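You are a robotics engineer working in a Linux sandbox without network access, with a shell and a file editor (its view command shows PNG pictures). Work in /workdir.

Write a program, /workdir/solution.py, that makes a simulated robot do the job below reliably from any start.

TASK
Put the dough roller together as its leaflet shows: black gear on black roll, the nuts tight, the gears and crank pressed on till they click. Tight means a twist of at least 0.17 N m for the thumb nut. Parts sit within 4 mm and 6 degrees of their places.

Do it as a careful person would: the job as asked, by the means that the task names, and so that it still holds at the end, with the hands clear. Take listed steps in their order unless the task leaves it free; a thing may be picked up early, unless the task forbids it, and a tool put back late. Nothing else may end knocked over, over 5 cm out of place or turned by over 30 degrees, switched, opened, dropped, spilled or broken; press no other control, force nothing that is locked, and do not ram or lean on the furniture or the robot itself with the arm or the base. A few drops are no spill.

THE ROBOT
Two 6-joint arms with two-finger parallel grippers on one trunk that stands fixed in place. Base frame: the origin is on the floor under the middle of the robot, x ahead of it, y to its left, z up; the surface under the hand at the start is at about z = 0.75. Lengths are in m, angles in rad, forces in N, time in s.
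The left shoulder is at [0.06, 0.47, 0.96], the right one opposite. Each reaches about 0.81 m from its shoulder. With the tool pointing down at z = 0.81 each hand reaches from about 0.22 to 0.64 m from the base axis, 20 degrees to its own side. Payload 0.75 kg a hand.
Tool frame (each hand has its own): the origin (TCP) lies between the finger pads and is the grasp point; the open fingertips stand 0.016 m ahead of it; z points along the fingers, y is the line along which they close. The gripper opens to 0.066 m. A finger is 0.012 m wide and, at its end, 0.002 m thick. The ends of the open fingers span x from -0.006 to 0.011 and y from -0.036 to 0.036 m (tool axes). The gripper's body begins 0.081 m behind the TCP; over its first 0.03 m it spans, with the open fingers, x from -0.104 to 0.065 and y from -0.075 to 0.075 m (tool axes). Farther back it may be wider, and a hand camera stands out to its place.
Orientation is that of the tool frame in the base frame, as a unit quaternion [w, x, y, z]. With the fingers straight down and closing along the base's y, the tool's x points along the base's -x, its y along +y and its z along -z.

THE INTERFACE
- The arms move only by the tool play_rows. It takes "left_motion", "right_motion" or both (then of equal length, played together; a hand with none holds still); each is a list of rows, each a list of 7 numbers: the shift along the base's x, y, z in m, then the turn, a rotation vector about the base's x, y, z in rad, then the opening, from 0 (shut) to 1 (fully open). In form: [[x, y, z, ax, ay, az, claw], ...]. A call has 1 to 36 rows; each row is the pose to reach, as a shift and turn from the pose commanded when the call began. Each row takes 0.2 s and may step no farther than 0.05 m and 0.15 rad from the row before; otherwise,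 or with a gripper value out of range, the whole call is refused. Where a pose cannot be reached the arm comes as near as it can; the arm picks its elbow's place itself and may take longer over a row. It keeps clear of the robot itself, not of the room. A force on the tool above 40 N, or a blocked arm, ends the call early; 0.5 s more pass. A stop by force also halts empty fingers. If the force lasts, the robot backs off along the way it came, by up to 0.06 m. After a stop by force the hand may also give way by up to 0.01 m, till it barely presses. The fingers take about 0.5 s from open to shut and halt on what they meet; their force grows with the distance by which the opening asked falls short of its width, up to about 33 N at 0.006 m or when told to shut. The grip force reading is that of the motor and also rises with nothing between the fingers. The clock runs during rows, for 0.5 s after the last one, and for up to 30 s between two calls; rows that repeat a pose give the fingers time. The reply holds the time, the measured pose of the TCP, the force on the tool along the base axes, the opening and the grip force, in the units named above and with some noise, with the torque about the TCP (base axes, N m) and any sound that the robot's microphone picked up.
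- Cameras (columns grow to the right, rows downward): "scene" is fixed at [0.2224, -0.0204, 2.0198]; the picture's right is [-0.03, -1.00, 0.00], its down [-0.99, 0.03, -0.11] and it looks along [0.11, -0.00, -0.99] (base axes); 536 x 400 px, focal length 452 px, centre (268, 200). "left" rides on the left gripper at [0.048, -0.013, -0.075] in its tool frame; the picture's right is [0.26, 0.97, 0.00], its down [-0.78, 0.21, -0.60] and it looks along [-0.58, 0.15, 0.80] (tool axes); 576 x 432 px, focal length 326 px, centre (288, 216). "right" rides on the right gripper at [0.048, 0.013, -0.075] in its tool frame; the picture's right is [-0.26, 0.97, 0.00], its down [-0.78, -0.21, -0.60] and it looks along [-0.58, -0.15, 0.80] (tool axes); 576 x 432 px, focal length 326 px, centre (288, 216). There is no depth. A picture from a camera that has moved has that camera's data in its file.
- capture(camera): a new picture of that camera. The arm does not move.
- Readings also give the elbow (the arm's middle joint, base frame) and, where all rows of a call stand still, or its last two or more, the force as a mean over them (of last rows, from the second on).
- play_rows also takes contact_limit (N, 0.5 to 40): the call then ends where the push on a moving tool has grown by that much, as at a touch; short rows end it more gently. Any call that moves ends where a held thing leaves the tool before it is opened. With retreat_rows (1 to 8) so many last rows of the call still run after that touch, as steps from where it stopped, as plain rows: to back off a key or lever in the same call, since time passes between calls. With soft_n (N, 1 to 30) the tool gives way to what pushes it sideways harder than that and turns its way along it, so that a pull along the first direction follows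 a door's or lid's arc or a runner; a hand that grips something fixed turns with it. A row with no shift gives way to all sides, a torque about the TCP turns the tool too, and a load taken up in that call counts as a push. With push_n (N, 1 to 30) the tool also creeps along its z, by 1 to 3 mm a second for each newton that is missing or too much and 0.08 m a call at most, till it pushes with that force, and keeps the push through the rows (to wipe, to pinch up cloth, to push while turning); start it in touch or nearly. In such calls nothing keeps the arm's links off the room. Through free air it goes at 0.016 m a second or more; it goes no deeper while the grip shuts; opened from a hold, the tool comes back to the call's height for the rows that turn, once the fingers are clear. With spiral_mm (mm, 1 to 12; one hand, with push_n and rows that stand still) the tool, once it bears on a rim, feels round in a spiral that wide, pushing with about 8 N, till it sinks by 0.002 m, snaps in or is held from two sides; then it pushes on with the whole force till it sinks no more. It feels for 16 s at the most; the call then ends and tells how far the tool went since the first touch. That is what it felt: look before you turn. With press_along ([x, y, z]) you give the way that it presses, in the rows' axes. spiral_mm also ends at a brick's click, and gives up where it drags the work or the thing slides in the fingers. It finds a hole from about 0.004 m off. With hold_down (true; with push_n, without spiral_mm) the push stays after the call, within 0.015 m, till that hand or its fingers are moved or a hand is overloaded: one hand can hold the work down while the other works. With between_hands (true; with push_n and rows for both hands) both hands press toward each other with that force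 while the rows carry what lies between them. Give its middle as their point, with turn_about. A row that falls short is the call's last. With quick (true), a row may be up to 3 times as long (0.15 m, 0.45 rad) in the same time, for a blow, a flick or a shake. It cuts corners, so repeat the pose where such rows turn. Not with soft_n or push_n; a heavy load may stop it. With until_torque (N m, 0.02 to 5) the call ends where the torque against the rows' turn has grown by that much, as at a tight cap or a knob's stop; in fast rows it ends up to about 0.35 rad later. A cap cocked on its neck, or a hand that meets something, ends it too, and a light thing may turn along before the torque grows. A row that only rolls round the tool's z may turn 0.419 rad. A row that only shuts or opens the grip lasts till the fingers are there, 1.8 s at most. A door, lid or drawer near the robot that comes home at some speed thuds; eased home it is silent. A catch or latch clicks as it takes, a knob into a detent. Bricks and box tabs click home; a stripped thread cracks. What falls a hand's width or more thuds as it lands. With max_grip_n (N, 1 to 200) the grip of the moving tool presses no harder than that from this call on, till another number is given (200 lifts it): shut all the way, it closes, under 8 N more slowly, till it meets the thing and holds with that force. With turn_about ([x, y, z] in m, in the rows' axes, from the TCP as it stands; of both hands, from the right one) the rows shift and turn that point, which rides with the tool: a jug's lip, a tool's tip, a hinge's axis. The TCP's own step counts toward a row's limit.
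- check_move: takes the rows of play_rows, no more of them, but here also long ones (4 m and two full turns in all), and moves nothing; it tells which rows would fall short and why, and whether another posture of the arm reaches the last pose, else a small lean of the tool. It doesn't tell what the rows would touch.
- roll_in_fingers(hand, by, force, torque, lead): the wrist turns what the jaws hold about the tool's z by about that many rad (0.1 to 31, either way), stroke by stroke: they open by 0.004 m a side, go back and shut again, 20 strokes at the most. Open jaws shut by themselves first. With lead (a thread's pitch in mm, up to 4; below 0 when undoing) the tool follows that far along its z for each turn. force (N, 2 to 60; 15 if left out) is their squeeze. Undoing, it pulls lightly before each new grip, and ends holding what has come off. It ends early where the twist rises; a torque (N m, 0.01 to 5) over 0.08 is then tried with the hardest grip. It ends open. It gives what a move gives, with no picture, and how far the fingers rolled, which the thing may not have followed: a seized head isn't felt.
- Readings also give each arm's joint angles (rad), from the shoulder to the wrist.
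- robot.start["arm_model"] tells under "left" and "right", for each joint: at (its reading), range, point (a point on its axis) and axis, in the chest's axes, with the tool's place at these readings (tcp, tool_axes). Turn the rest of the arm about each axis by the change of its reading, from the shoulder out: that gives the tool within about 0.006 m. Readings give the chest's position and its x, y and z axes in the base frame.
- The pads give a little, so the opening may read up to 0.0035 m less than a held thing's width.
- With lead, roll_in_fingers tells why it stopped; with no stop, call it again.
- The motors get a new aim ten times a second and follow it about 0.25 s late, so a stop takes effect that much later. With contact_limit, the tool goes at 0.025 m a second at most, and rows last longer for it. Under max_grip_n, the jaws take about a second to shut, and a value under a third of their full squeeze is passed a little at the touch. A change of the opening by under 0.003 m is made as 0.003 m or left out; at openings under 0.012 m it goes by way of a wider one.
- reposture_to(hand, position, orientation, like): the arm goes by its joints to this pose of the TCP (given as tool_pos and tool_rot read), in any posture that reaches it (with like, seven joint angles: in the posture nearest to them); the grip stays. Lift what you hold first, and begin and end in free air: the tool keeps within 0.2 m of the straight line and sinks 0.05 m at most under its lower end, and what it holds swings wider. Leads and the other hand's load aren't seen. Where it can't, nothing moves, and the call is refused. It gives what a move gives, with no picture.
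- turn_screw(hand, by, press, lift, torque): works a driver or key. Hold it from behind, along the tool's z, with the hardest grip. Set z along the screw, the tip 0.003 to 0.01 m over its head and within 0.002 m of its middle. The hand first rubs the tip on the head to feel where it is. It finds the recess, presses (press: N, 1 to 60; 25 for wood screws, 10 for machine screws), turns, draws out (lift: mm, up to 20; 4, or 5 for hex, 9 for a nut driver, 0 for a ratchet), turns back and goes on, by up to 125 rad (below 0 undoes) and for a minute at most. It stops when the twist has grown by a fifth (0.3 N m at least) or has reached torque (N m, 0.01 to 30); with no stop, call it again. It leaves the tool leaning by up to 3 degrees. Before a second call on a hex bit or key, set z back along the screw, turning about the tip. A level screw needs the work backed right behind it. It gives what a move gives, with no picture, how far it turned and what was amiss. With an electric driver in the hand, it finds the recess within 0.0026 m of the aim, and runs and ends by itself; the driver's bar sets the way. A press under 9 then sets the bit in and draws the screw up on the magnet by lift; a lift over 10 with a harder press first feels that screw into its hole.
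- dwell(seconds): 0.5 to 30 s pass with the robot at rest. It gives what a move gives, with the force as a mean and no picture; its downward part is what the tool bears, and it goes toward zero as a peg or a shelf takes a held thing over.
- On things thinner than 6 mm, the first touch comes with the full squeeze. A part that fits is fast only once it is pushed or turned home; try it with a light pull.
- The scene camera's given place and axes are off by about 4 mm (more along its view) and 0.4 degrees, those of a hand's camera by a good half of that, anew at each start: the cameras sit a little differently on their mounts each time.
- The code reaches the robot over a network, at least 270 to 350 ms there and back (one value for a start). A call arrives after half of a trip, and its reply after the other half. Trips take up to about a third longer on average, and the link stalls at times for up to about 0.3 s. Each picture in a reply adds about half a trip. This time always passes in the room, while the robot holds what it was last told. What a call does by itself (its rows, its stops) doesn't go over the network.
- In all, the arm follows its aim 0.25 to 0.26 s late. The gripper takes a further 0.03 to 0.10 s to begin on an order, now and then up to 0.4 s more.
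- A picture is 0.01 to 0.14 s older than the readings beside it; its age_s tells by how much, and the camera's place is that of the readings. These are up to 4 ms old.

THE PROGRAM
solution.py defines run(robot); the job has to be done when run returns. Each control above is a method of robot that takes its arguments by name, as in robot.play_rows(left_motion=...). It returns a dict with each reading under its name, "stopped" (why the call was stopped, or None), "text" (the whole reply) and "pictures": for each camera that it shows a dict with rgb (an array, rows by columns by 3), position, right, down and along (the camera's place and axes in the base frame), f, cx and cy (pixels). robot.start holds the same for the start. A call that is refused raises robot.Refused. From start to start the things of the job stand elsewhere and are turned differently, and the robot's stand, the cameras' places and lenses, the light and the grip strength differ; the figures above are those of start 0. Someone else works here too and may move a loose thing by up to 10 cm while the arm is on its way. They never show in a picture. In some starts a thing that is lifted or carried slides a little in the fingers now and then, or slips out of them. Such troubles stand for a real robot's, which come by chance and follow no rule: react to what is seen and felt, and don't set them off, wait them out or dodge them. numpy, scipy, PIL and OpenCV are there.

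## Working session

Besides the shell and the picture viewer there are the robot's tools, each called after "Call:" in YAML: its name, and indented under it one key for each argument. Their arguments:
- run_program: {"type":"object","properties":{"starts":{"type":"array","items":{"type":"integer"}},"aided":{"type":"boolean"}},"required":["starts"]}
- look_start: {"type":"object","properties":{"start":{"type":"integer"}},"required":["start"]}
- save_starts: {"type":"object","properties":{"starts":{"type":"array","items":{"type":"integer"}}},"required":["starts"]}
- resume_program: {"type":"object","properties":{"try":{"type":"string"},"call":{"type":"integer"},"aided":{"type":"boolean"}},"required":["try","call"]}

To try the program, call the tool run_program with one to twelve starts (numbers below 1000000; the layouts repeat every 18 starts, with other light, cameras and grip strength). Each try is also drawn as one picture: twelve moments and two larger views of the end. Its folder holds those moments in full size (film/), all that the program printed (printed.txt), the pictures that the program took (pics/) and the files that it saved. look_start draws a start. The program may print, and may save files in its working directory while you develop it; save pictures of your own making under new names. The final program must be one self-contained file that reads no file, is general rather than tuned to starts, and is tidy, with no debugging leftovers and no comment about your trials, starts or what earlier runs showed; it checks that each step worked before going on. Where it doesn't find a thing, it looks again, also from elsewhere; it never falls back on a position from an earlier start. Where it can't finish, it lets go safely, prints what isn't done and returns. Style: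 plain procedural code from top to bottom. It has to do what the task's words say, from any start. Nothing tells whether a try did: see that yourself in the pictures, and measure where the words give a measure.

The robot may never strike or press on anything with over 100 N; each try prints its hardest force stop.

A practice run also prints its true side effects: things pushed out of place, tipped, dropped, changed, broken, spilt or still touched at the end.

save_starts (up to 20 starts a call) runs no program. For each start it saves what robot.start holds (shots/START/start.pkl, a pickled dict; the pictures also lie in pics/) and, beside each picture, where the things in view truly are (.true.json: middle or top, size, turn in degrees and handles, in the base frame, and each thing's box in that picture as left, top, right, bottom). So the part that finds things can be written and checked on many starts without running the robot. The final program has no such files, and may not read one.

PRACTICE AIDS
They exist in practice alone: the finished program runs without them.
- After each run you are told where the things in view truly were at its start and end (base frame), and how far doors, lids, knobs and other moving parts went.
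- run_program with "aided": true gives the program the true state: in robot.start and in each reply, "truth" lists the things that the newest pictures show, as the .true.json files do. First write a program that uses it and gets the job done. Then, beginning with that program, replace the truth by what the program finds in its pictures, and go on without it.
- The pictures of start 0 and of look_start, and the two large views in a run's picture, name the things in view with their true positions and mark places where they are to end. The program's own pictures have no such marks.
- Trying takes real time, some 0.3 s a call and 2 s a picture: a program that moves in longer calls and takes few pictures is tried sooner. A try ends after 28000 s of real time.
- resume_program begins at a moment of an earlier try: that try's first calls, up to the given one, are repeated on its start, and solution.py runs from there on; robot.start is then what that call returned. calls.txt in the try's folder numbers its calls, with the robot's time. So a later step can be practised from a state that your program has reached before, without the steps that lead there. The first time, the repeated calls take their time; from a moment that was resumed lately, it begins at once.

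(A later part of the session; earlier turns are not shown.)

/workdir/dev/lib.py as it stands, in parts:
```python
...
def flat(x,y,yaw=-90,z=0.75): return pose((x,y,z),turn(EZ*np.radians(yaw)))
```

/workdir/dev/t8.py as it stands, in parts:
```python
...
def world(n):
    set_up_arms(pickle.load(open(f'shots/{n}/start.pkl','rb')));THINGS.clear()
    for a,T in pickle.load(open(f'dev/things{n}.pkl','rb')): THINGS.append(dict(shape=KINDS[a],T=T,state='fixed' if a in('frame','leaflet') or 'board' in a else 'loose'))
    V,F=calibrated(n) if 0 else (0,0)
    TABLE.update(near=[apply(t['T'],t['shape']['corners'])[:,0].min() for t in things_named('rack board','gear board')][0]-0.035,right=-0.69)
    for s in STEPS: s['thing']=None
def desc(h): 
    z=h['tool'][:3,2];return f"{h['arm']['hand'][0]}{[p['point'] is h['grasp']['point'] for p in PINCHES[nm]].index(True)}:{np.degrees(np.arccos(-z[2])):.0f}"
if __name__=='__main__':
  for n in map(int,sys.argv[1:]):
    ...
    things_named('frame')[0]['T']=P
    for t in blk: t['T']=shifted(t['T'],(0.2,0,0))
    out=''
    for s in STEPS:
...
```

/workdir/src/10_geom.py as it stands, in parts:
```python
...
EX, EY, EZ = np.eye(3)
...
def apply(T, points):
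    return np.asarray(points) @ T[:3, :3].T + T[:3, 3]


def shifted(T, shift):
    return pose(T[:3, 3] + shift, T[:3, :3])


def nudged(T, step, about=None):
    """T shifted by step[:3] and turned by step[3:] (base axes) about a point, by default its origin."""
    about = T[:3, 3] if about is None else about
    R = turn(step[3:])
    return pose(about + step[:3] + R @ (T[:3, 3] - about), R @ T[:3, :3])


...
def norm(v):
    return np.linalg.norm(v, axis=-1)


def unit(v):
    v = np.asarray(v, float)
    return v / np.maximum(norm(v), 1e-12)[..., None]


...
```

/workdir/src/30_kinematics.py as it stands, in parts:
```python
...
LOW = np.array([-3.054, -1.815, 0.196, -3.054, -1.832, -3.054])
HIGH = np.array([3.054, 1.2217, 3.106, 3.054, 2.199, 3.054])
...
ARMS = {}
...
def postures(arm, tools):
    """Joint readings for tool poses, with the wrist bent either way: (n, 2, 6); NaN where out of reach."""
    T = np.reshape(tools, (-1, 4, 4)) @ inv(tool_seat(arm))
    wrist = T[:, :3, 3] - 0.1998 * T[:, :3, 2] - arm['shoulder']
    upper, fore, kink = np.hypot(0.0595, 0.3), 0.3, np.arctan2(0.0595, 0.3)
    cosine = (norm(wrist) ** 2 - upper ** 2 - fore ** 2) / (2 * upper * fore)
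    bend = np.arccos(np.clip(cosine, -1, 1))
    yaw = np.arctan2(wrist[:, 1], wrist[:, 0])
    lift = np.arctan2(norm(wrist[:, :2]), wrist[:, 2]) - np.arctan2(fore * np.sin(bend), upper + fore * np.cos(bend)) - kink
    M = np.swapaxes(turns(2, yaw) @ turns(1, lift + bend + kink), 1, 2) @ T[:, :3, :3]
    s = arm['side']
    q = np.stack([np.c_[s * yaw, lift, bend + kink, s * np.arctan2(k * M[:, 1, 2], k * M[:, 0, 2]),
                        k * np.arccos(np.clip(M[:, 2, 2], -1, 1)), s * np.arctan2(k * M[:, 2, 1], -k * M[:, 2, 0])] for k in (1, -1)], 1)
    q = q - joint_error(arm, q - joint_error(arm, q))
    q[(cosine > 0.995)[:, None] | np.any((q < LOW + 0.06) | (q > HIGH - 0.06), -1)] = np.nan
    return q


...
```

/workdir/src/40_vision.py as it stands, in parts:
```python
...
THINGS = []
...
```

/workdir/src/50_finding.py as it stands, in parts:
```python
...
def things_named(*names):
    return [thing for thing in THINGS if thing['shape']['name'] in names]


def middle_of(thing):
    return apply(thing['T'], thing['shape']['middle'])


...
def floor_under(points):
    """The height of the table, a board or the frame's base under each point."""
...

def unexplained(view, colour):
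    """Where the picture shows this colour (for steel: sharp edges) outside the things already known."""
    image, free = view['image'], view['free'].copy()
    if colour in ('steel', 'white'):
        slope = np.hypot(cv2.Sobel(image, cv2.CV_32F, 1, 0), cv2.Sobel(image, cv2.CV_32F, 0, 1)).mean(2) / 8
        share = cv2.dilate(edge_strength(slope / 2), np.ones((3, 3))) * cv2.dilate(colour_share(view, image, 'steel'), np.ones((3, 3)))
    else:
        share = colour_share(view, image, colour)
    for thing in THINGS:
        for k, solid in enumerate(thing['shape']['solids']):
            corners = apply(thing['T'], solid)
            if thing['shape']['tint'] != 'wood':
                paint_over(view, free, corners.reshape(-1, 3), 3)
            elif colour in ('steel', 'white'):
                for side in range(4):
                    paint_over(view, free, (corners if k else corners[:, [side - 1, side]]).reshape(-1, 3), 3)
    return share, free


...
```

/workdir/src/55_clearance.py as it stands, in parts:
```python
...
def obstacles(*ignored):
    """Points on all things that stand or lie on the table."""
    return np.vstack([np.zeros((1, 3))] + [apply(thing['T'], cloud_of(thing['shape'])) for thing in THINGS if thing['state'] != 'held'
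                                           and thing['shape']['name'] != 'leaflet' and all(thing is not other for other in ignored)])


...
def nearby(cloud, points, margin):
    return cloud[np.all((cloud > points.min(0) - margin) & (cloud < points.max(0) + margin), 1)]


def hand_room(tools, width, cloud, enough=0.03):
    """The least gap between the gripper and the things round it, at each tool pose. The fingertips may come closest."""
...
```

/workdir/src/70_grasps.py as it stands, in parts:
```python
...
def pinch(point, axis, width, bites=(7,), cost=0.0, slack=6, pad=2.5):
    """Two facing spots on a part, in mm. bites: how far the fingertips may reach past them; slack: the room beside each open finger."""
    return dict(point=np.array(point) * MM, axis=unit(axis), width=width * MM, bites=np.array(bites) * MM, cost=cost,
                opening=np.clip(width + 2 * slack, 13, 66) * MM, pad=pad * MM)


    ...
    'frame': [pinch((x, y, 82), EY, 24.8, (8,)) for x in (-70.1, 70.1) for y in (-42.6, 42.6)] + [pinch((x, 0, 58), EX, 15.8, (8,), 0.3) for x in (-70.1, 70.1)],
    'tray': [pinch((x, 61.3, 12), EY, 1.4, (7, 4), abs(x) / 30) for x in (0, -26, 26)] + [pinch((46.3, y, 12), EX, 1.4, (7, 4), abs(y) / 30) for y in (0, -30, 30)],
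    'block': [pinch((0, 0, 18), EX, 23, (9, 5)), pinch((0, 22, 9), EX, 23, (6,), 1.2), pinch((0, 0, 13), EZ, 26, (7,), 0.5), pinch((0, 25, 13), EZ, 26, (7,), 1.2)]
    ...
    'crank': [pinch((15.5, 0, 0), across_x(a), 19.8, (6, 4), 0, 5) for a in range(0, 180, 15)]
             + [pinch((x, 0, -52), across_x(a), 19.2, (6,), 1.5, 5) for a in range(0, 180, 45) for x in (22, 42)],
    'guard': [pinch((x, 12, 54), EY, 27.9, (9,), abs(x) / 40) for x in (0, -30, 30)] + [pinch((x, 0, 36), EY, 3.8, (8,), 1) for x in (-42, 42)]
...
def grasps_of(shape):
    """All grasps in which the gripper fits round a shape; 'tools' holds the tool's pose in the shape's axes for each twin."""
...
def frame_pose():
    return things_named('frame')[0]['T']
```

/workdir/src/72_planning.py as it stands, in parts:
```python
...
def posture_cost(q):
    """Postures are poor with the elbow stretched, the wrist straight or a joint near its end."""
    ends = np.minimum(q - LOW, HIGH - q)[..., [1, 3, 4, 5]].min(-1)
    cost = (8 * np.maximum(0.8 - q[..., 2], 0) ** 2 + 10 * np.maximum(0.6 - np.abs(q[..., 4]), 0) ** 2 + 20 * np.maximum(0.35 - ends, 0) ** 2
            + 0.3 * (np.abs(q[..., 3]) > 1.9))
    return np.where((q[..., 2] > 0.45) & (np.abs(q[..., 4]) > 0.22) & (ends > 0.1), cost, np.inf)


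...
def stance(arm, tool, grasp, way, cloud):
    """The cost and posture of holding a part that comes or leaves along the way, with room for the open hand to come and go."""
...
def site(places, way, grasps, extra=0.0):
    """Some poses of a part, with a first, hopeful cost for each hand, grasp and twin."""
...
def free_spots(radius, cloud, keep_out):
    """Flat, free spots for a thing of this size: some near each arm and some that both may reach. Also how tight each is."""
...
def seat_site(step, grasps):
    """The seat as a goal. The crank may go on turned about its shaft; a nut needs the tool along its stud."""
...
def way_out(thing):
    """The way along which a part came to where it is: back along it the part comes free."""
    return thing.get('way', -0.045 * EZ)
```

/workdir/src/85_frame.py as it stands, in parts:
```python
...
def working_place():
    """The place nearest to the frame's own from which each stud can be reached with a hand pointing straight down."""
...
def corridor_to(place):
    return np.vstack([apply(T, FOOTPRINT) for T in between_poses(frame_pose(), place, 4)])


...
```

```bash
cd /workdir && cat > dev/t9.py <<'E'
exec(open('dev/t8.py').read().split("if __name__")[0])
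def feas(where,grasps,cloud):
    out=[];why={}
    for k,h,g,tw in zip(*np.nonzero(np.isfinite(where['costs']))):
        tool=where['places'][k]@grasps[g]['tools'][tw];arm=ARMS[HANDS[h]];c,q=stance(arm,tool,grasps[g],where['way'],nearby(cloud,tool[None,:3,3],0.27))
        if q is not None: out.append((round(c,1),HANDS[h][0],int(g),[p['point'] is grasps[g]['point'] for p in PINCHES[nm]].index(True),int(np.degrees(np.arccos(-tool[2,2])))))
        else:
            gp=hand_room(tool[None],grasps[g]['opening'],cloud)[0];w='hand' if gp<0.0008 else 'ik/way';why[w]=why.get(w,0)+1;why['best']=max(why.get('best',-99),round(gp*1000,1))
    return len(out),[tuple(map(str,o)) and f'{o[0]:.1f}{o[1]} g{o[2]} p{o[3]} {o[4]}d' for o in sorted(out)[:7]],why
if __name__=='__main__':
  n=int(sys.argv[1]);world(n);P=working_place();things_named('frame')[0]['T']=P
  tree=cKDTree(corridor_to(P)[:,:2])
  for t in THINGS:
    if t['state']=='loose' and tree.query(apply(t['T'],t['shape']['corners'])[:,:2])[0].min()<0.015: t['T']=shifted(t['T'],(0.2,0,0))
  for i,s in enumerate(STEPS):
    nm=s['name'];t=[t for t in things_named(nm) if t['state']=='loose'][0]
    if str(i) in sys.argv[2].split(','):
        grasps,cloud=grasps_of(t['shape']),obstacles(t);c=apply(t['T'],t['shape']['corners'])
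        print(i,nm,'at',middle_of(t)*1000,'up',t['T'][2,:3],'low',round((c[:,2]-floor_under(c)).min()*1000,1));print('  start',*feas(site(t['T'],way_out(t),grasps),grasps,cloud));print('  goal',*feas(seat_site(s,grasps),grasps,cloud))
    t['T']=frame_pose()@s['T'];t['state']='fixed'
E
python3 dev/t9.py 7 0,1,2,4,5,11,12,14,15; python3 dev/t9.py 8 1,5,6;python3 dev/t9.py 1 5,7,8,14,15
```

```text
0 tray at [ 572.28 -190.73  765.95] up [-0.    0.02  1.  ] low -2.4
  start 71 ['0.0r g24 p0 14d', '0.0r g37 p1 14d', '0.0r g48 p1 14d', '0.0r g74 p2 1d', '0.0r g75 p2 1d', '0.0r g77 p2 14d', '0.0r g107 p3 16d'] {'hand': 80, 'best': np.float64(0.8), 'ik/way': 2}
  goal 0 [] {'hand': 328, 'best': np.float64(0.6)}
1 block at [ 291.34 -175.13  768.99] up [ 0.01 -0.    1.  ] low -2.2
  start 34 ['0.0r g0 p0 0d', '0.0r g0 p0 0d', '0.0r g1 p0 0d', '0.0r g1 p0 0d', '0.0r g2 p0 15d', '0.0r g3 p0 15d', '0.0r g46 p0 14d'] {'hand': 59, 'best': np.float64(7.6), 'ik/way': 5}
  goal 65 ['0.0l g0 p0 0d', '0.0l g0 p0 0d', '0.0l g1 p0 0d', '0.0l g1 p0 0d', '0.0l g2 p0 14d', '0.0l g2 p0 14d', '0.0l g3 p0 14d'] {'ik/way': 13, 'best': np.float64(11.3), 'hand': 123}
2 block at [ 727.55 -278.51  763.06] up [ 0.02 -0.    1.  ] low -0.2
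  start 0 [] {'hand': 1, 'best': np.float64(-32.4)}
  goal 73 ['0.0r g0 p0 0d', '0.0r g0 p0 0d', '0.0r g1 p0 0d', '0.0r g1 p0 0d', '0.0r g2 p0 14d', '0.0r g3 p0 14d', '0.0r g46 p0 14d'] {'ik/way': 21, 'best': np.float64(10.8), 'hand': 127}
4 drive roll at [311.2  338.72 776.64] up [-0.01  0.28  0.96] low 3.5
  start 322 ['0.0l g0 p0 13d', '0.0l g1 p0 1d', '0.0l g1 p0 13d', '0.0l g2 p0 19d', '0.0l g3 p0 19d', '0.0l g20 p0 19d', '0.0l g21 p0 19d'] {'hand': 353, 'best': np.float64(3.9), 'ik/way': 6}
  goal 123 ['0.4l g0 p0 59d', '0.4l g1 p0 59d', '0.4l g3 p0 61d', '0.4l g21 p0 61d', '0.4l g22 p0 59d', '0.4l g23 p0 59d', '0.4l g36 p1 59d'] {'hand': 993, 'best': np.float64(10.7), 'ik/way': 98}
5 bar at [ 427.38 -524.56  764.67] up [-0.05 -0.07  1.  ] low 0.6
  start 43 ['0.0r g0 p0 4d', '0.0r g1 p0 4d', '0.0r g2 p0 19d', '0.0r g3 p0 19d', '0.0r g26 p1 12d', '0.0r g26 p1 18d', '0.0r g27 p1 4d'] {'hand': 13, 'best': np.float64(8.0), 'ik/way': 3}
  goal 44 ['0.0l g1 p0 0d', '0.0l g1 p0 0d', '0.0l g2 p0 14d', '0.0l g3 p0 14d', '0.0l g3 p0 14d', '0.0l g25 p0 14d', '0.0l g25 p0 14d'] {'hand': 76, 'best': np.float64(6.6), 'ik/way': 16}
11 black gear at [ 447.35 -463.56  777.71] up [ 0.01 -0.22  0.98] low 2.7
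  start 40 ['0.0r g0 p0 14d', '0.0r g0 p0 18d', '0.0r g16 p0 14d', '0.0r g16 p0 18d', '0.0r g42 p2 2d', '0.0r g42 p2 12d', '0.1r g0 p0 30d'] {'hand': 138, 'best': np.float64(6.5), 'ik/way': 22}
  goal 0 [] {'hand': 483, 'best': np.float64(8.0), 'ik/way': 35}
12 white gear at [ 448.08 -404.7   776.31] up [ 0.03 -0.15  0.99] low 1.0
  start 68 ['0.0r g16 p0 14d', '0.0r g16 p0 15d', '0.0r g42 p2 6d', '0.0r g42 p2 8d', '0.1r g0 p0 14d', '0.1r g0 p0 15d', '0.1r g0 p0 26d'] {'ik/way': 2, 'best': np.float64(3.0), 'hand': 145}
  goal 53 ['0.2r g3 p0 69d', '0.2r g3 p0 75d', '0.2r g10 p0 75d', '0.2r g11 p0 75d', '0.3r g2 p0 59d', '0.3r g2 p0 69d', '0.3r g12 p0 59d'] {'hand': 490, 'best': np.float64(6.5), 'ik/way': 11}
14 crank at [ 548.53 -333.83  767.06] up [ 0.03  1.   -0.01] low -1.9
  start 21 ['0.0r g544 p16 1d', '0.0r g557 p16 13d', '0.0r g558 p16 1d', '0.0r g571 p16 13d', '0.0r g572 p17 1d', '0.0r g589 p17 13d', '0.0r g590 p17 1d'] {'hand': 26, 'best': np.float64(-3.2)}
  goal 2315 ['0.0r g38 p0 82d', '0.0r g38 p0 82d', '0.0r g39 p0 82d', '0.0r g39 p0 82d', '0.0r g82 p0 75d', '0.0r g82 p0 75d', '0.0r g82 p0 75d'] {'hand': 3375, 'best': np.float64(30.0), 'ik/way': 321}
15 guard at [701.43 334.1  750.68] up [-0.   -0.91  0.42] low -2.1
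  start 0 [] {'hand': 19, 'best': np.float64(-1.4)}
  goal 45 ['0.0l g11 p0 15d', '0.0l g12 p0 0d', '0.0l g35 p0 15d', '0.0l g36 p0 0d', '0.0l g59 p1 15d', '0.0l g60 p1 0d', '0.0l g78 p1 15d'] {'hand': 285, 'best': np.float64(6.5), 'ik/way': 6}
1 block at [531.25   2.51 761.13] up [0.02 0.   1.  ] low -2.2
  start 0 [] {'hand': 14, 'best': np.float64(-12.6)}
  goal 71 ['0.0l g0 p0 0d', '0.0l g0 p0 0d', '0.0l g1 p0 0d', '0.0l g1 p0 0d', '0.0l g2 p0 14d', '0.0l g2 p0 14d', '0.0l g3 p0 14d'] {'ik/way': 17, 'best': np.float64(11.3), 'hand': 123}
5 bar at [ 249.32 -263.27  757.33] up [ 1.   -0.    0.01] low -0.8
  start 2 ['0.9r g36 p2 0d', '0.9r g48 p2 0d'] {'hand': 14, 'best': np.float64(-7.2)}
  goal 48 ['0.0l g1 p0 0d', '0.0l g1 p0 0d', '0.0l g2 p0 14d', '0.0l g3 p0 14d', '0.0l g3 p0 14d', '0.0l g25 p0 14d', '0.0l g25 p0 14d'] {'hand': 76, 'best': np.float64(8.3), 'ik/way': 15}
6 bar at [ 371.5  -355.28  756.22] up [-0.06  0.   -1.  ] low -12.1
  start 11 ['0.2r g65 p3 3d', '0.2r g88 p3 3d', '0.6r g66 p3 15d', '0.6r g87 p3 15d', '0.8r g65 p3 3d', '1.0r g67 p3 30d', '1.0r g86 p3 30d'] {'hand': 14, 'best': np.float64(1.2), 'ik/way': 2}
  goal 48 ['0.0r g1 p0 0d', '0.0r g1 p0 0d', '0.0r g2 p0 14d', '0.0r g3 p0 14d', '0.0r g3 p0 14d', '0.0r g25 p0 14d', '0.0r g25 p0 14d'] {'hand': 75, 'best': np.float64(8.2), 'ik/way': 15}
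5 bar at [ 647.17 -511.98  759.98] up [-0.07 -0.06  1.  ] low -5.4
  start 0 [] {'hand': 32, 'best': np.float64(2.2), 'ik/way': 1}
  goal 47 ['0.0l g1 p0 0d', '0.0l g1 p0 0d', '0.0l g2 p0 14d', '0.0l g3 p0 14d', '0.0l g25 p0 14d', '0.0l g26 p1 15d', '0.0l g27 p1 0d'] {'hand': 74, 'best': np.float64(8.3), 'ik/way': 14}
7 nut at [637.91 -47.24 757.21] up [-0.03  0.    1.  ] low -1.5
  start 0 [] {}
  goal 46 ['0.0r g24 p0 0d', '0.0r g24 p0 0d', '0.0r g24 p0 0d', '0.0r g24 p0 0d', '0.0r g24 p0 0d', '0.0r g24 p0 0d', '0.0r g24 p0 0d'] {}
8 nut at [ 389.05 -322.79  765.15] up [0.03 0.02 1.  ] low -1.4
  start 286 ['0.0r g23 p0 13d', '0.0r g23 p0 13d', '0.0r g23 p0 13d', '0.0r g23 p0 13d', '0.0r g23 p0 14d', '0.0r g23 p0 15d', '0.0r g23 p0 15d'] {'hand': 118, 'best': np.float64(8.8), 'ik/way': 19}
  goal 44 ['0.0l g24 p0 0d', '0.0l g24 p0 0d', '0.0l g24 p0 0d', '0.0l g24 p0 0d', '0.0l g24 p0 0d', '0.0l g24 p0 0d', '0.0l g24 p0 0d'] {}
14 crank at [ 647.68 -339.15  766.24] up [0.03 1.   0.02] low -2.2
  start 0 [] {'hand': 19, 'best': np.float64(-3.1)}
  goal 2445 ['0.0r g38 p0 82d', '0.0r g38 p0 82d', '0.0r g38 p0 86d', '0.0r g39 p0 82d', '0.0r g39 p0 82d', '0.0r g39 p0 86d', '0.0r g82 p0 75d'] {'hand': 2832, 'best': np.float64(30.0), 'ik/way': 346}
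15 guard at [570.4  440.56 756.17] up [ 0.01 -0.97  0.24] low -2.2
  start 10 ['0.0l g426 p13 1d', '0.2l g439 p13 1d', '0.5l g276 p9 1d', '0.5l g425 p13 15d', '0.6l g277 p9 14d', '0.7l g290 p9 14d', '0.8l g289 p9 1d'] {'hand': 57, 'best': np.float64(0.6)}
  goal 44 ['0.0l g11 p0 15d', '0.0l g35 p0 15d', '0.0l g36 p0 0d', '0.0l g59 p1 15d', '0.0l g60 p1 0d', '0.0l g78 p1 15d', '0.0l g79 p1 0d'] {'hand': 266, 'best': np.float64(6.5), 'ik/way': 16}
```

```bash
cd /workdir && python3 - <<'E'
p='src/70_grasps.py';s=open(p).read()
s=s.replace("abs(x) / 30) for x in (0, -26, 26)]","abs(x) / 30) for x in (0, -12, 12, -28, 28)]")
s=s.replace("""1.5, 5) for a in range(0, 180, 45) for x in (22, 42)],""","""1.5, 5) for a in range(0, 180, 45) for x in (22, 42)] + [pinch((7.25, 0, -26), EX, 4.5, (4,), 1.5)],""")
open(p,'w').write(s)
p='src/30_kinematics.py';s=open(p).read()
s=s.replace("np.any((q < LOW + 0.06) | (q > HIGH - 0.06), -1)","np.any((q < LOW + 0.05) | (q > HIGH - (0.05, 0.012, 0.05, 0.05, 0.05, 0.05)), -1)")
open(p,'w').write(s)
p='src/72_planning.py';s=open(p).read()
s=s.replace("[..., [1, 3, 4, 5]].min(-1)","[..., 3:].min(-1)").replace("            + 0.3 * (np.abs(q[..., 3]) > 1.9))","            + 100 * np.maximum(q[..., 1] - HIGH[1] + 0.12, 0) ** 2 + 0.3 * (np.abs(q[..., 3]) > 1.9))")
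open(p,'w').write(s)
p='src/50_finding.py';s=open(p).read()
s=s.replace('''def unexplained(''','''def settled(shape, T):
    """The pose put right by what is known of lying things: they touch what they lie on, and mostly lie flat."""
    rest = shape['rests'][np.argmax(shape['rests'] @ T[2, :3])]
    if shape['round_about'] is not None and abs(T[2, :3] @ shape['round_about']) < 0.7:
        rest = unit(T[2, :3] * (1 - shape['round_about']))
    points = np.vstack([shape['corners'], shape['edge']])
    if rest @ T[2, :3] > np.cos(0.09) and np.ptp(floor_under(apply(T, points))) == 0:
        T = nudged(T, np.r_[0, 0, 0, np.cross(T[:3, :3] @ rest, EZ)], apply(T, shape['middle']))
    points = apply(T, points)
    height = (points[:, 2] - floor_under(points)).min()
    return shifted(T, -height * EZ) if -0.005 < height < 0.003 else T


def unexplained(''')
open(p,'w').write(s)
E
sed -i "s/    for s in STEPS: s\['thing'\]=None/    for t in THINGS[4:]: t['T']=settled(t['shape'],t['T'])/" dev/t8.py
python3 - <<'E'
p='/workdir/dev/t8.py';s=open(p).read()
s=s.replace("    for t in blk: t['T']=shifted(t['T'],(0.2,0,0))\n","    for t in blk: aside(t)\n")
s=s.replace("def desc(h)","""def aside(t):
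    cells,ti=free_spots(t['shape']['radius'],obstacles(t),np.vstack([corridor_to(frame_pose())]));t['T']=settled(t['shape'],shifted(t['T'],(cells[3]-middle_of(t))*(1,1,0)))
    c=apply(t['T'],t['shape']['corners']);t['T']=shifted(t['T'],-EZ*(c[:,2]-floor_under(c)).min())
def desc(h)""")
open(p,'w').write(s)
p='/workdir/dev/t9.py';s=open(p).read()
s=s.replace("t['T']=shifted(t['T'],(0.2,0,0))","aside(t)")
open(p,'w').write(s)
E
python3 dev/t8.py 0 1 2 3 | grep -v near & python3 dev/t8.py 4 5 6 7 8 | grep -v near > /tmp/o2; wait; cat /tmp/o2
```

```text
 tray r2:0>0; block r0:45>45; block r0:45>45; idler l0:0>15; drive l0:14>61; bar r0:45>45; bar r1:29>15; nut r0:0>0; nut r0:15>15 l0:0>0; nut r0:0>0 l0:0>0; nut r0:0>0; black r0:32>52; white r0:46>60; cover NONE; crank r16:45>60; guard NONE; chute l4:28>45;
 tray r5:40>45 r2:0>0; block r0:30>30; block NONE; idler l0:6>15; drive l0:1>60; bar NONE; bar NONE; nut r0:nan>0; nut NONE (10); nut NONE (10); nut r0:0>0; black r0:17>33; white r0:34>64; cover r0:0>0; crank r20:15>15 r6:60>83 (2); guard NONE; chute l1:22>30;
 tray r5:25>30 r1:0>0 (2); block r0:44>45; block r0:0>0; idler l0:9>15; drive l0:8>60; bar r1:30>30; bar r0:15>15; nut r0:0>0; nut r0:0>0 l0:0>0; nut r0:15>15 l0:0>0; nut r0:0>0; black r0:30>52; white r0:45>69; cover r0:0>0; crank r16:45>60; guard NONE (2); chute l1:30>0;
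 tray r1:1>0; block r0:45>45; block NONE; idler l0:6>15; drive l0:9>60; bar r0:45>45; bar r0:15>15; nut r0:nan>0; nut r0:45>45 l0:45>45 l0:nan>0 (5); nut NONE; nut r0:0>0; black r0:32>52; white r0:34>64; cover r0:0>0; crank r17:30>52; guard NONE (2); chute r1:4>45;
 tray r1:1>0; block r0:33>45; block NONE; idler NONE (4); drive l0:3>60; bar r1:30>30; bar NONE; nut r0:41>15 r0:0>0; nut r0:0>0 l0:0>0; nut r0:0>0 l0:0>0; nut r0:3>0; black r0:17>33; white r0:32>64; cover r0:30>30; crank r17:45>60; guard NONE (2); chute l1:35>30;
 tray r1:39>45 r1:0>0; block r0:30>30; block r0:3>0; idler l0:2>15; drive l0:4>60; bar r0:30>30; bar r0:15>15; nut r0:17>15 r0:0>0; nut r0:0>0 l0:45>45 l0:0>0 (5); nut r0:17>30 l0:45>45 l0:0>0 (8); nut r0:0>0; black r0:17>33; white r0:30>64; cover r0:0>0; crank r17:15>47; guard NONE; chute l0:1>7 l1:38>30;
 tray r1:1>0; block r0:45>45; block r0:1>0; idler l0:5>15; drive l0:4>60; bar r0:0>0 r0:45>45; bar r0:15>15; nut r0:0>0; nut r0:43>45 l0:0>0; nut r0:45>45 l0:0>0; nut r0:0>0; black r0:30>52; white r0:33>64; cover r0:0>0; crank r16:45>60; guard l0:38>0; chute NONE;
 tray r1:1>0; block r0:30>30; block NONE; idler l0:3>15; drive l0:14>60; bar r0:41>45; bar r0:15>15; nut r0:0>0; nut r0:0>0 l0:0>0; nut r0:0>0 l0:0>0; nut r0:6>0; black NONE (4); white r0:46>69; cover r0:1>0; crank r16:45>60; guard NONE; chute l4:23>45;
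 tray r1:1>0; block r0:30>30; block r0:45>45; idler l0:0>15; drive l0:13>60; bar NONE; bar NONE; nut r0:5>0; nut r0:0>0 l0:0>0; nut r0:0>0 l0:0>0; nut r0:0>0; black r0:34>52; white r0:45>60; cover r1:30>30; crank r16:45>60; guard l0:0>0; chute l4:30>45;/workdir/dev/t8.py:12: RuntimeWarning: invalid value encountered in arccos
  z=h['tool'][:3,2];return f"{h['arm']['hand'][0]}{[p['point'] is h['grasp']['point'] for p in PINCHES[nm]].index(True)}:{np.degrees(np.arccos(-z[2])):.0f}"
```

```bash
cd /workdir && python3 - <<'E'
p='/workdir/dev/t9.py';s=open(p).read()
s=s.replace("return len(out),[tuple(map(str,o)) and f'{o[0]:.1f}{o[1]} g{o[2]} p{o[3]} {o[4]}d' for o in sorted(out)[:7]],why","""best={}
    for o in sorted(out)[::-1]: best[o[1],o[3]]=o
    return len(out),' '.join(f'{o[1]}p{o[3]}:{o[0]:.1f}/{o[4]}d' for o in sorted(best.values())[:14]),{k:float(v) for k,v in why.items()}""")
s=s.replace("'up',t['T'][2,:3]","'d',[round(float(norm((middle_of(t)-a['shoulder'])[:2])),3) for a in ARMS.values()],'up',t['T'][2,:3],'x',t['T'][:3,0]")
open(p,'w').write(s)
E
(python3 dev/t9.py 0 13,15;python3 dev/t9.py 1 2,5,6,8,15;python3 dev/t9.py 2 15; python3 dev/t9.py 3 2,9,15) & (python3 dev/t9.py 4 2,6,15;python3 dev/t9.py 5 15;python3 dev/t9.py 6 16;python3 dev/t9.py 7 11;python3 dev/t9.py 8 5 ) > /tmp/o2; wait; cat /tmp/o2
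```

```text
13 cover at [ 593.56 -577.96  765.7 ] d [1.176, 0.544] up [ 1. -0. -0.] x [-0. -0.  1.] low 0.0
  start 0  {'hand': 7.0, 'best': -39.4}
  goal 37 rp0:0.0/15d rp1:0.0/0d lp0:0.2/45d lp1:1.4/59d {'hand': 79.0, 'best': 8.2, 'ik/way': 8.0}
15 guard at [628.46  28.68 752.61] d [0.72, 0.756] up [ 0.   -0.91  0.42] x [-0.83  0.56  0.  ] low 0.0
  start 0  {'hand': 12.0, 'best': 0.0}
  goal 44 lp0:0.0/15d lp1:0.0/15d lp2:0.0/15d rp0:0.0/0d rp1:0.0/14d rp2:0.0/0d {'hand': 308.0, 'best': 6.5, 'ik/way': 7.0}
2 block at [ 762.85 -345.99  763.  ] d [1.077, 0.714] up [-0. -0.  1.] x [-0.75 -0.66 -0.  ] low 0.0
  start 0  {'hand': 1.0, 'best': -28.9}
  goal 64 rp0:0.0/0d rp4:0.0/15d rp5:0.0/15d lp0:0.2/45d rp1:0.2/0d lp1:0.6/45d {'ik/way': 21.0, 'best': 9.6, 'hand': 139.0}
5 bar at [ 647.17 -511.98  759.98] d [1.144, 0.589] up [-0.07 -0.06  1.  ] x [-0.44 -0.9  -0.07] low -5.4
  start 0  {'ik/way': 4.0, 'best': 3.5, 'hand': 35.0}
  goal 47 lp0:0.0/0d lp1:0.0/15d rp1:0.1/30d rp0:0.2/45d {'hand': 83.0, 'best': 8.3, 'ik/way': 14.0}
6 bar at [ 621.01 -498.64  761.81] d [1.119, 0.562] up [-0.01 -0.12 -0.99] x [ 0.44  0.9  -0.01] low -3.9
  start 14 rp3:0.0/8d {'hand': 9.0, 'best': -0.1}
  goal 44 rp0:0.0/0d rp1:0.0/15d lp1:0.1/30d lp0:0.2/45d {'hand': 77.0, 'best': 2.3, 'ik/way': 13.0}
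8 nut at [ 389.05 -322.79  766.63] d [0.858, 0.36] up [0.03 0.02 1.  ] x [ 0.68 -0.73  0.03] low 0.0
  start 286 rp0:0.0/13d {'hand': 129.0, 'best': 10.3, 'ik/way': 19.0}
  goal 44 lp0:0.0/0d {}
15 guard at [570.4  440.56 758.37] d [0.511, 1.044] up [ 0.01 -0.97  0.24] x [0.97 0.25 0.01] low 0.0
  start 12 lp9:0.0/14d lp13:0.0/1d lp11:0.8/14d {'hand': 59.0, 'best': 2.1, 'ik/way': 1.0}
  goal 44 lp0:0.0/15d lp1:0.0/15d lp2:0.0/15d rp0:0.0/0d rp1:0.0/14d rp2:0.0/0d {'hand': 291.0, 'best': 6.5, 'ik/way': 16.0}
15 guard at [674.63 251.05 752.61] d [0.652, 0.947] up [ 0.   -0.91  0.42] x [-0.16 -0.99  0.  ] low 0.0
  start 2 lp11:2.4/19d lp9:2.8/19d {'hand': 32.0, 'best': 0.7}
  goal 45 lp0:0.0/15d lp1:0.0/15d lp2:0.0/15d rp0:0.0/0d rp1:0.0/14d rp2:0.0/0d {'hand': 308.0, 'best': 6.5, 'ik/way': 6.0}
2 block at [ 698.09 -331.39  768.46] d [1.024, 0.653] up [0.19 0.1  0.98] x [-0.9   0.39  0.19] low 0.0
  start 0  {'hand': 1.0, 'best': -7.1}
  goal 77 rp0:0.0/0d rp4:0.0/15d rp5:0.0/15d lp0:0.1/29d lp5:0.1/14d lp4:0.2/14d rp1:0.2/0d lp1:0.4/29d {'ik/way': 22.0, 'best': 10.2, 'hand': 144.0}
9 nut at [ 683.97 -480.69  762.51] d [1.137, 0.624] up [0.94 0.35 0.  ] x [0.35 0.02 0.94] low 0.0
  start 0  {'hand': 66.0, 'best': -6.8}
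  goal 46 lp0:0.0/0d {}
15 guard at [529.42 198.28 763.08] d [0.542, 0.817] up [ 0.   -0.87  0.49] x [-0.98 -0.2   0.  ] low 0.0
  start 3 lp9:1.0/17d lp13:1.0/17d {'hand': 61.0, 'best': 0.6}
  goal 47 lp0:0.0/15d lp1:0.0/15d lp2:0.0/15d rp0:0.0/0d rp1:0.0/14d rp2:0.0/0d {'hand': 309.0, 'best': 4.7, 'ik/way': 3.0}
2 block at [ 739.2  -384.92  763.  ] d [1.092, 0.685] up [0. 0. 1.] x [0.88 0.48 0.  ] low 0.0
  start 0  {'hand': 1.0, 'best': -28.9}
  goal 71 rp0:0.0/0d rp4:0.0/15d rp5:0.0/15d lp0:0.2/29d rp1:0.2/0d lp5:0.3/14d lp1:0.4/45d {'ik/way': 22.0, 'best': 11.3, 'hand': 140.0}
6 bar at [ 313.38 -514.91  756.36] d [1.017, 0.257] up [ 0.02 -0.01 -1.  ] x [-0.31 -0.95  0.02] low -11.9
  start 7 rp3:0.1/1d {'hand': 13.0, 'best': 3.8, 'ik/way': 3.0}
  goal 48 rp0:0.0/0d rp1:0.0/15d lp1:0.1/30d lp0:0.2/45d {'hand': 85.0, 'best': 8.2, 'ik/way': 15.0}
15 guard at [ 407.   -305.    760.61] d [0.849, 0.384] up [-0.   -0.91  0.42] x [-0.46  0.89 -0.  ] low 0.0
  start 12 rp9:0.7/12d rp11:0.7/12d rp13:0.7/12d {'hand': 84.0, 'best': 0.7}
  goal 44 lp0:0.0/15d lp1:0.0/15d lp2:0.0/15d rp0:0.0/0d rp1:0.0/14d rp2:0.0/0d {'hand': 308.0, 'best': 6.5, 'ik/way': 7.0}
15 guard at [591.61 380.95 757.3 ] d [0.539, 1.003] up [ 0.   -0.97  0.26] x [ 1.   -0.04  0.  ] low 0.0
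  start 0  {'hand': 60.0, 'best': -1.5}
  goal 44 lp0:0.0/15d lp1:0.0/15d lp2:0.0/15d rp0:0.0/0d rp1:0.0/14d rp2:0.0/0d {'hand': 307.0, 'best': 6.5, 'ik/way': 7.0}
16 chute at [722.23 276.01 765.28] d [0.69, 0.998] up [-0.   -0.93  0.38] x [-1.   -0.04 -0.  ] low 0.0
  start 0  {'hand': 4.0, 'best': -1.0}
  goal 144 lp1:0.0/0d lp2:0.0/14d rp4:0.0/14d rp5:0.0/14d lp4:0.2/45d lp5:0.2/45d rp1:0.3/45d rp2:0.4/59d lp0:0.6/45d rp0:0.6/45d lp3:0.7/29d rp3:0.7/29d {'hand': 123.0, 'best': 19.3, 'ik/way': 11.0}
11 black gear at [ 447.35 -463.56  774.83] d [1.011, 0.387] up [ 0.   -0.22  0.98] x [-0.01 -1.    0.  ] low 0.0
  start 37 rp0:0.0/19d rp2:0.0/2d {'hand': 145.0, 'best': 5.2, 'ik/way': 17.0}
  goal 0  {'hand': 514.0, 'best': 8.0, 'ik/way': 35.0}
5 bar at [ 249.32 -263.27  758.  ] d [0.757, 0.28] up [ 1. -0.  0.] x [ 0. -0.  1.] low 0.0
  start 2 rp2:1.0/0d {'hand': 14.0, 'best': -7.4}
  goal 48 lp0:0.0/0d lp1:0.0/15d rp1:0.1/30d rp0:0.2/45d {'hand': 84.0, 'best': 8.3, 'ik/way': 15.0}
```

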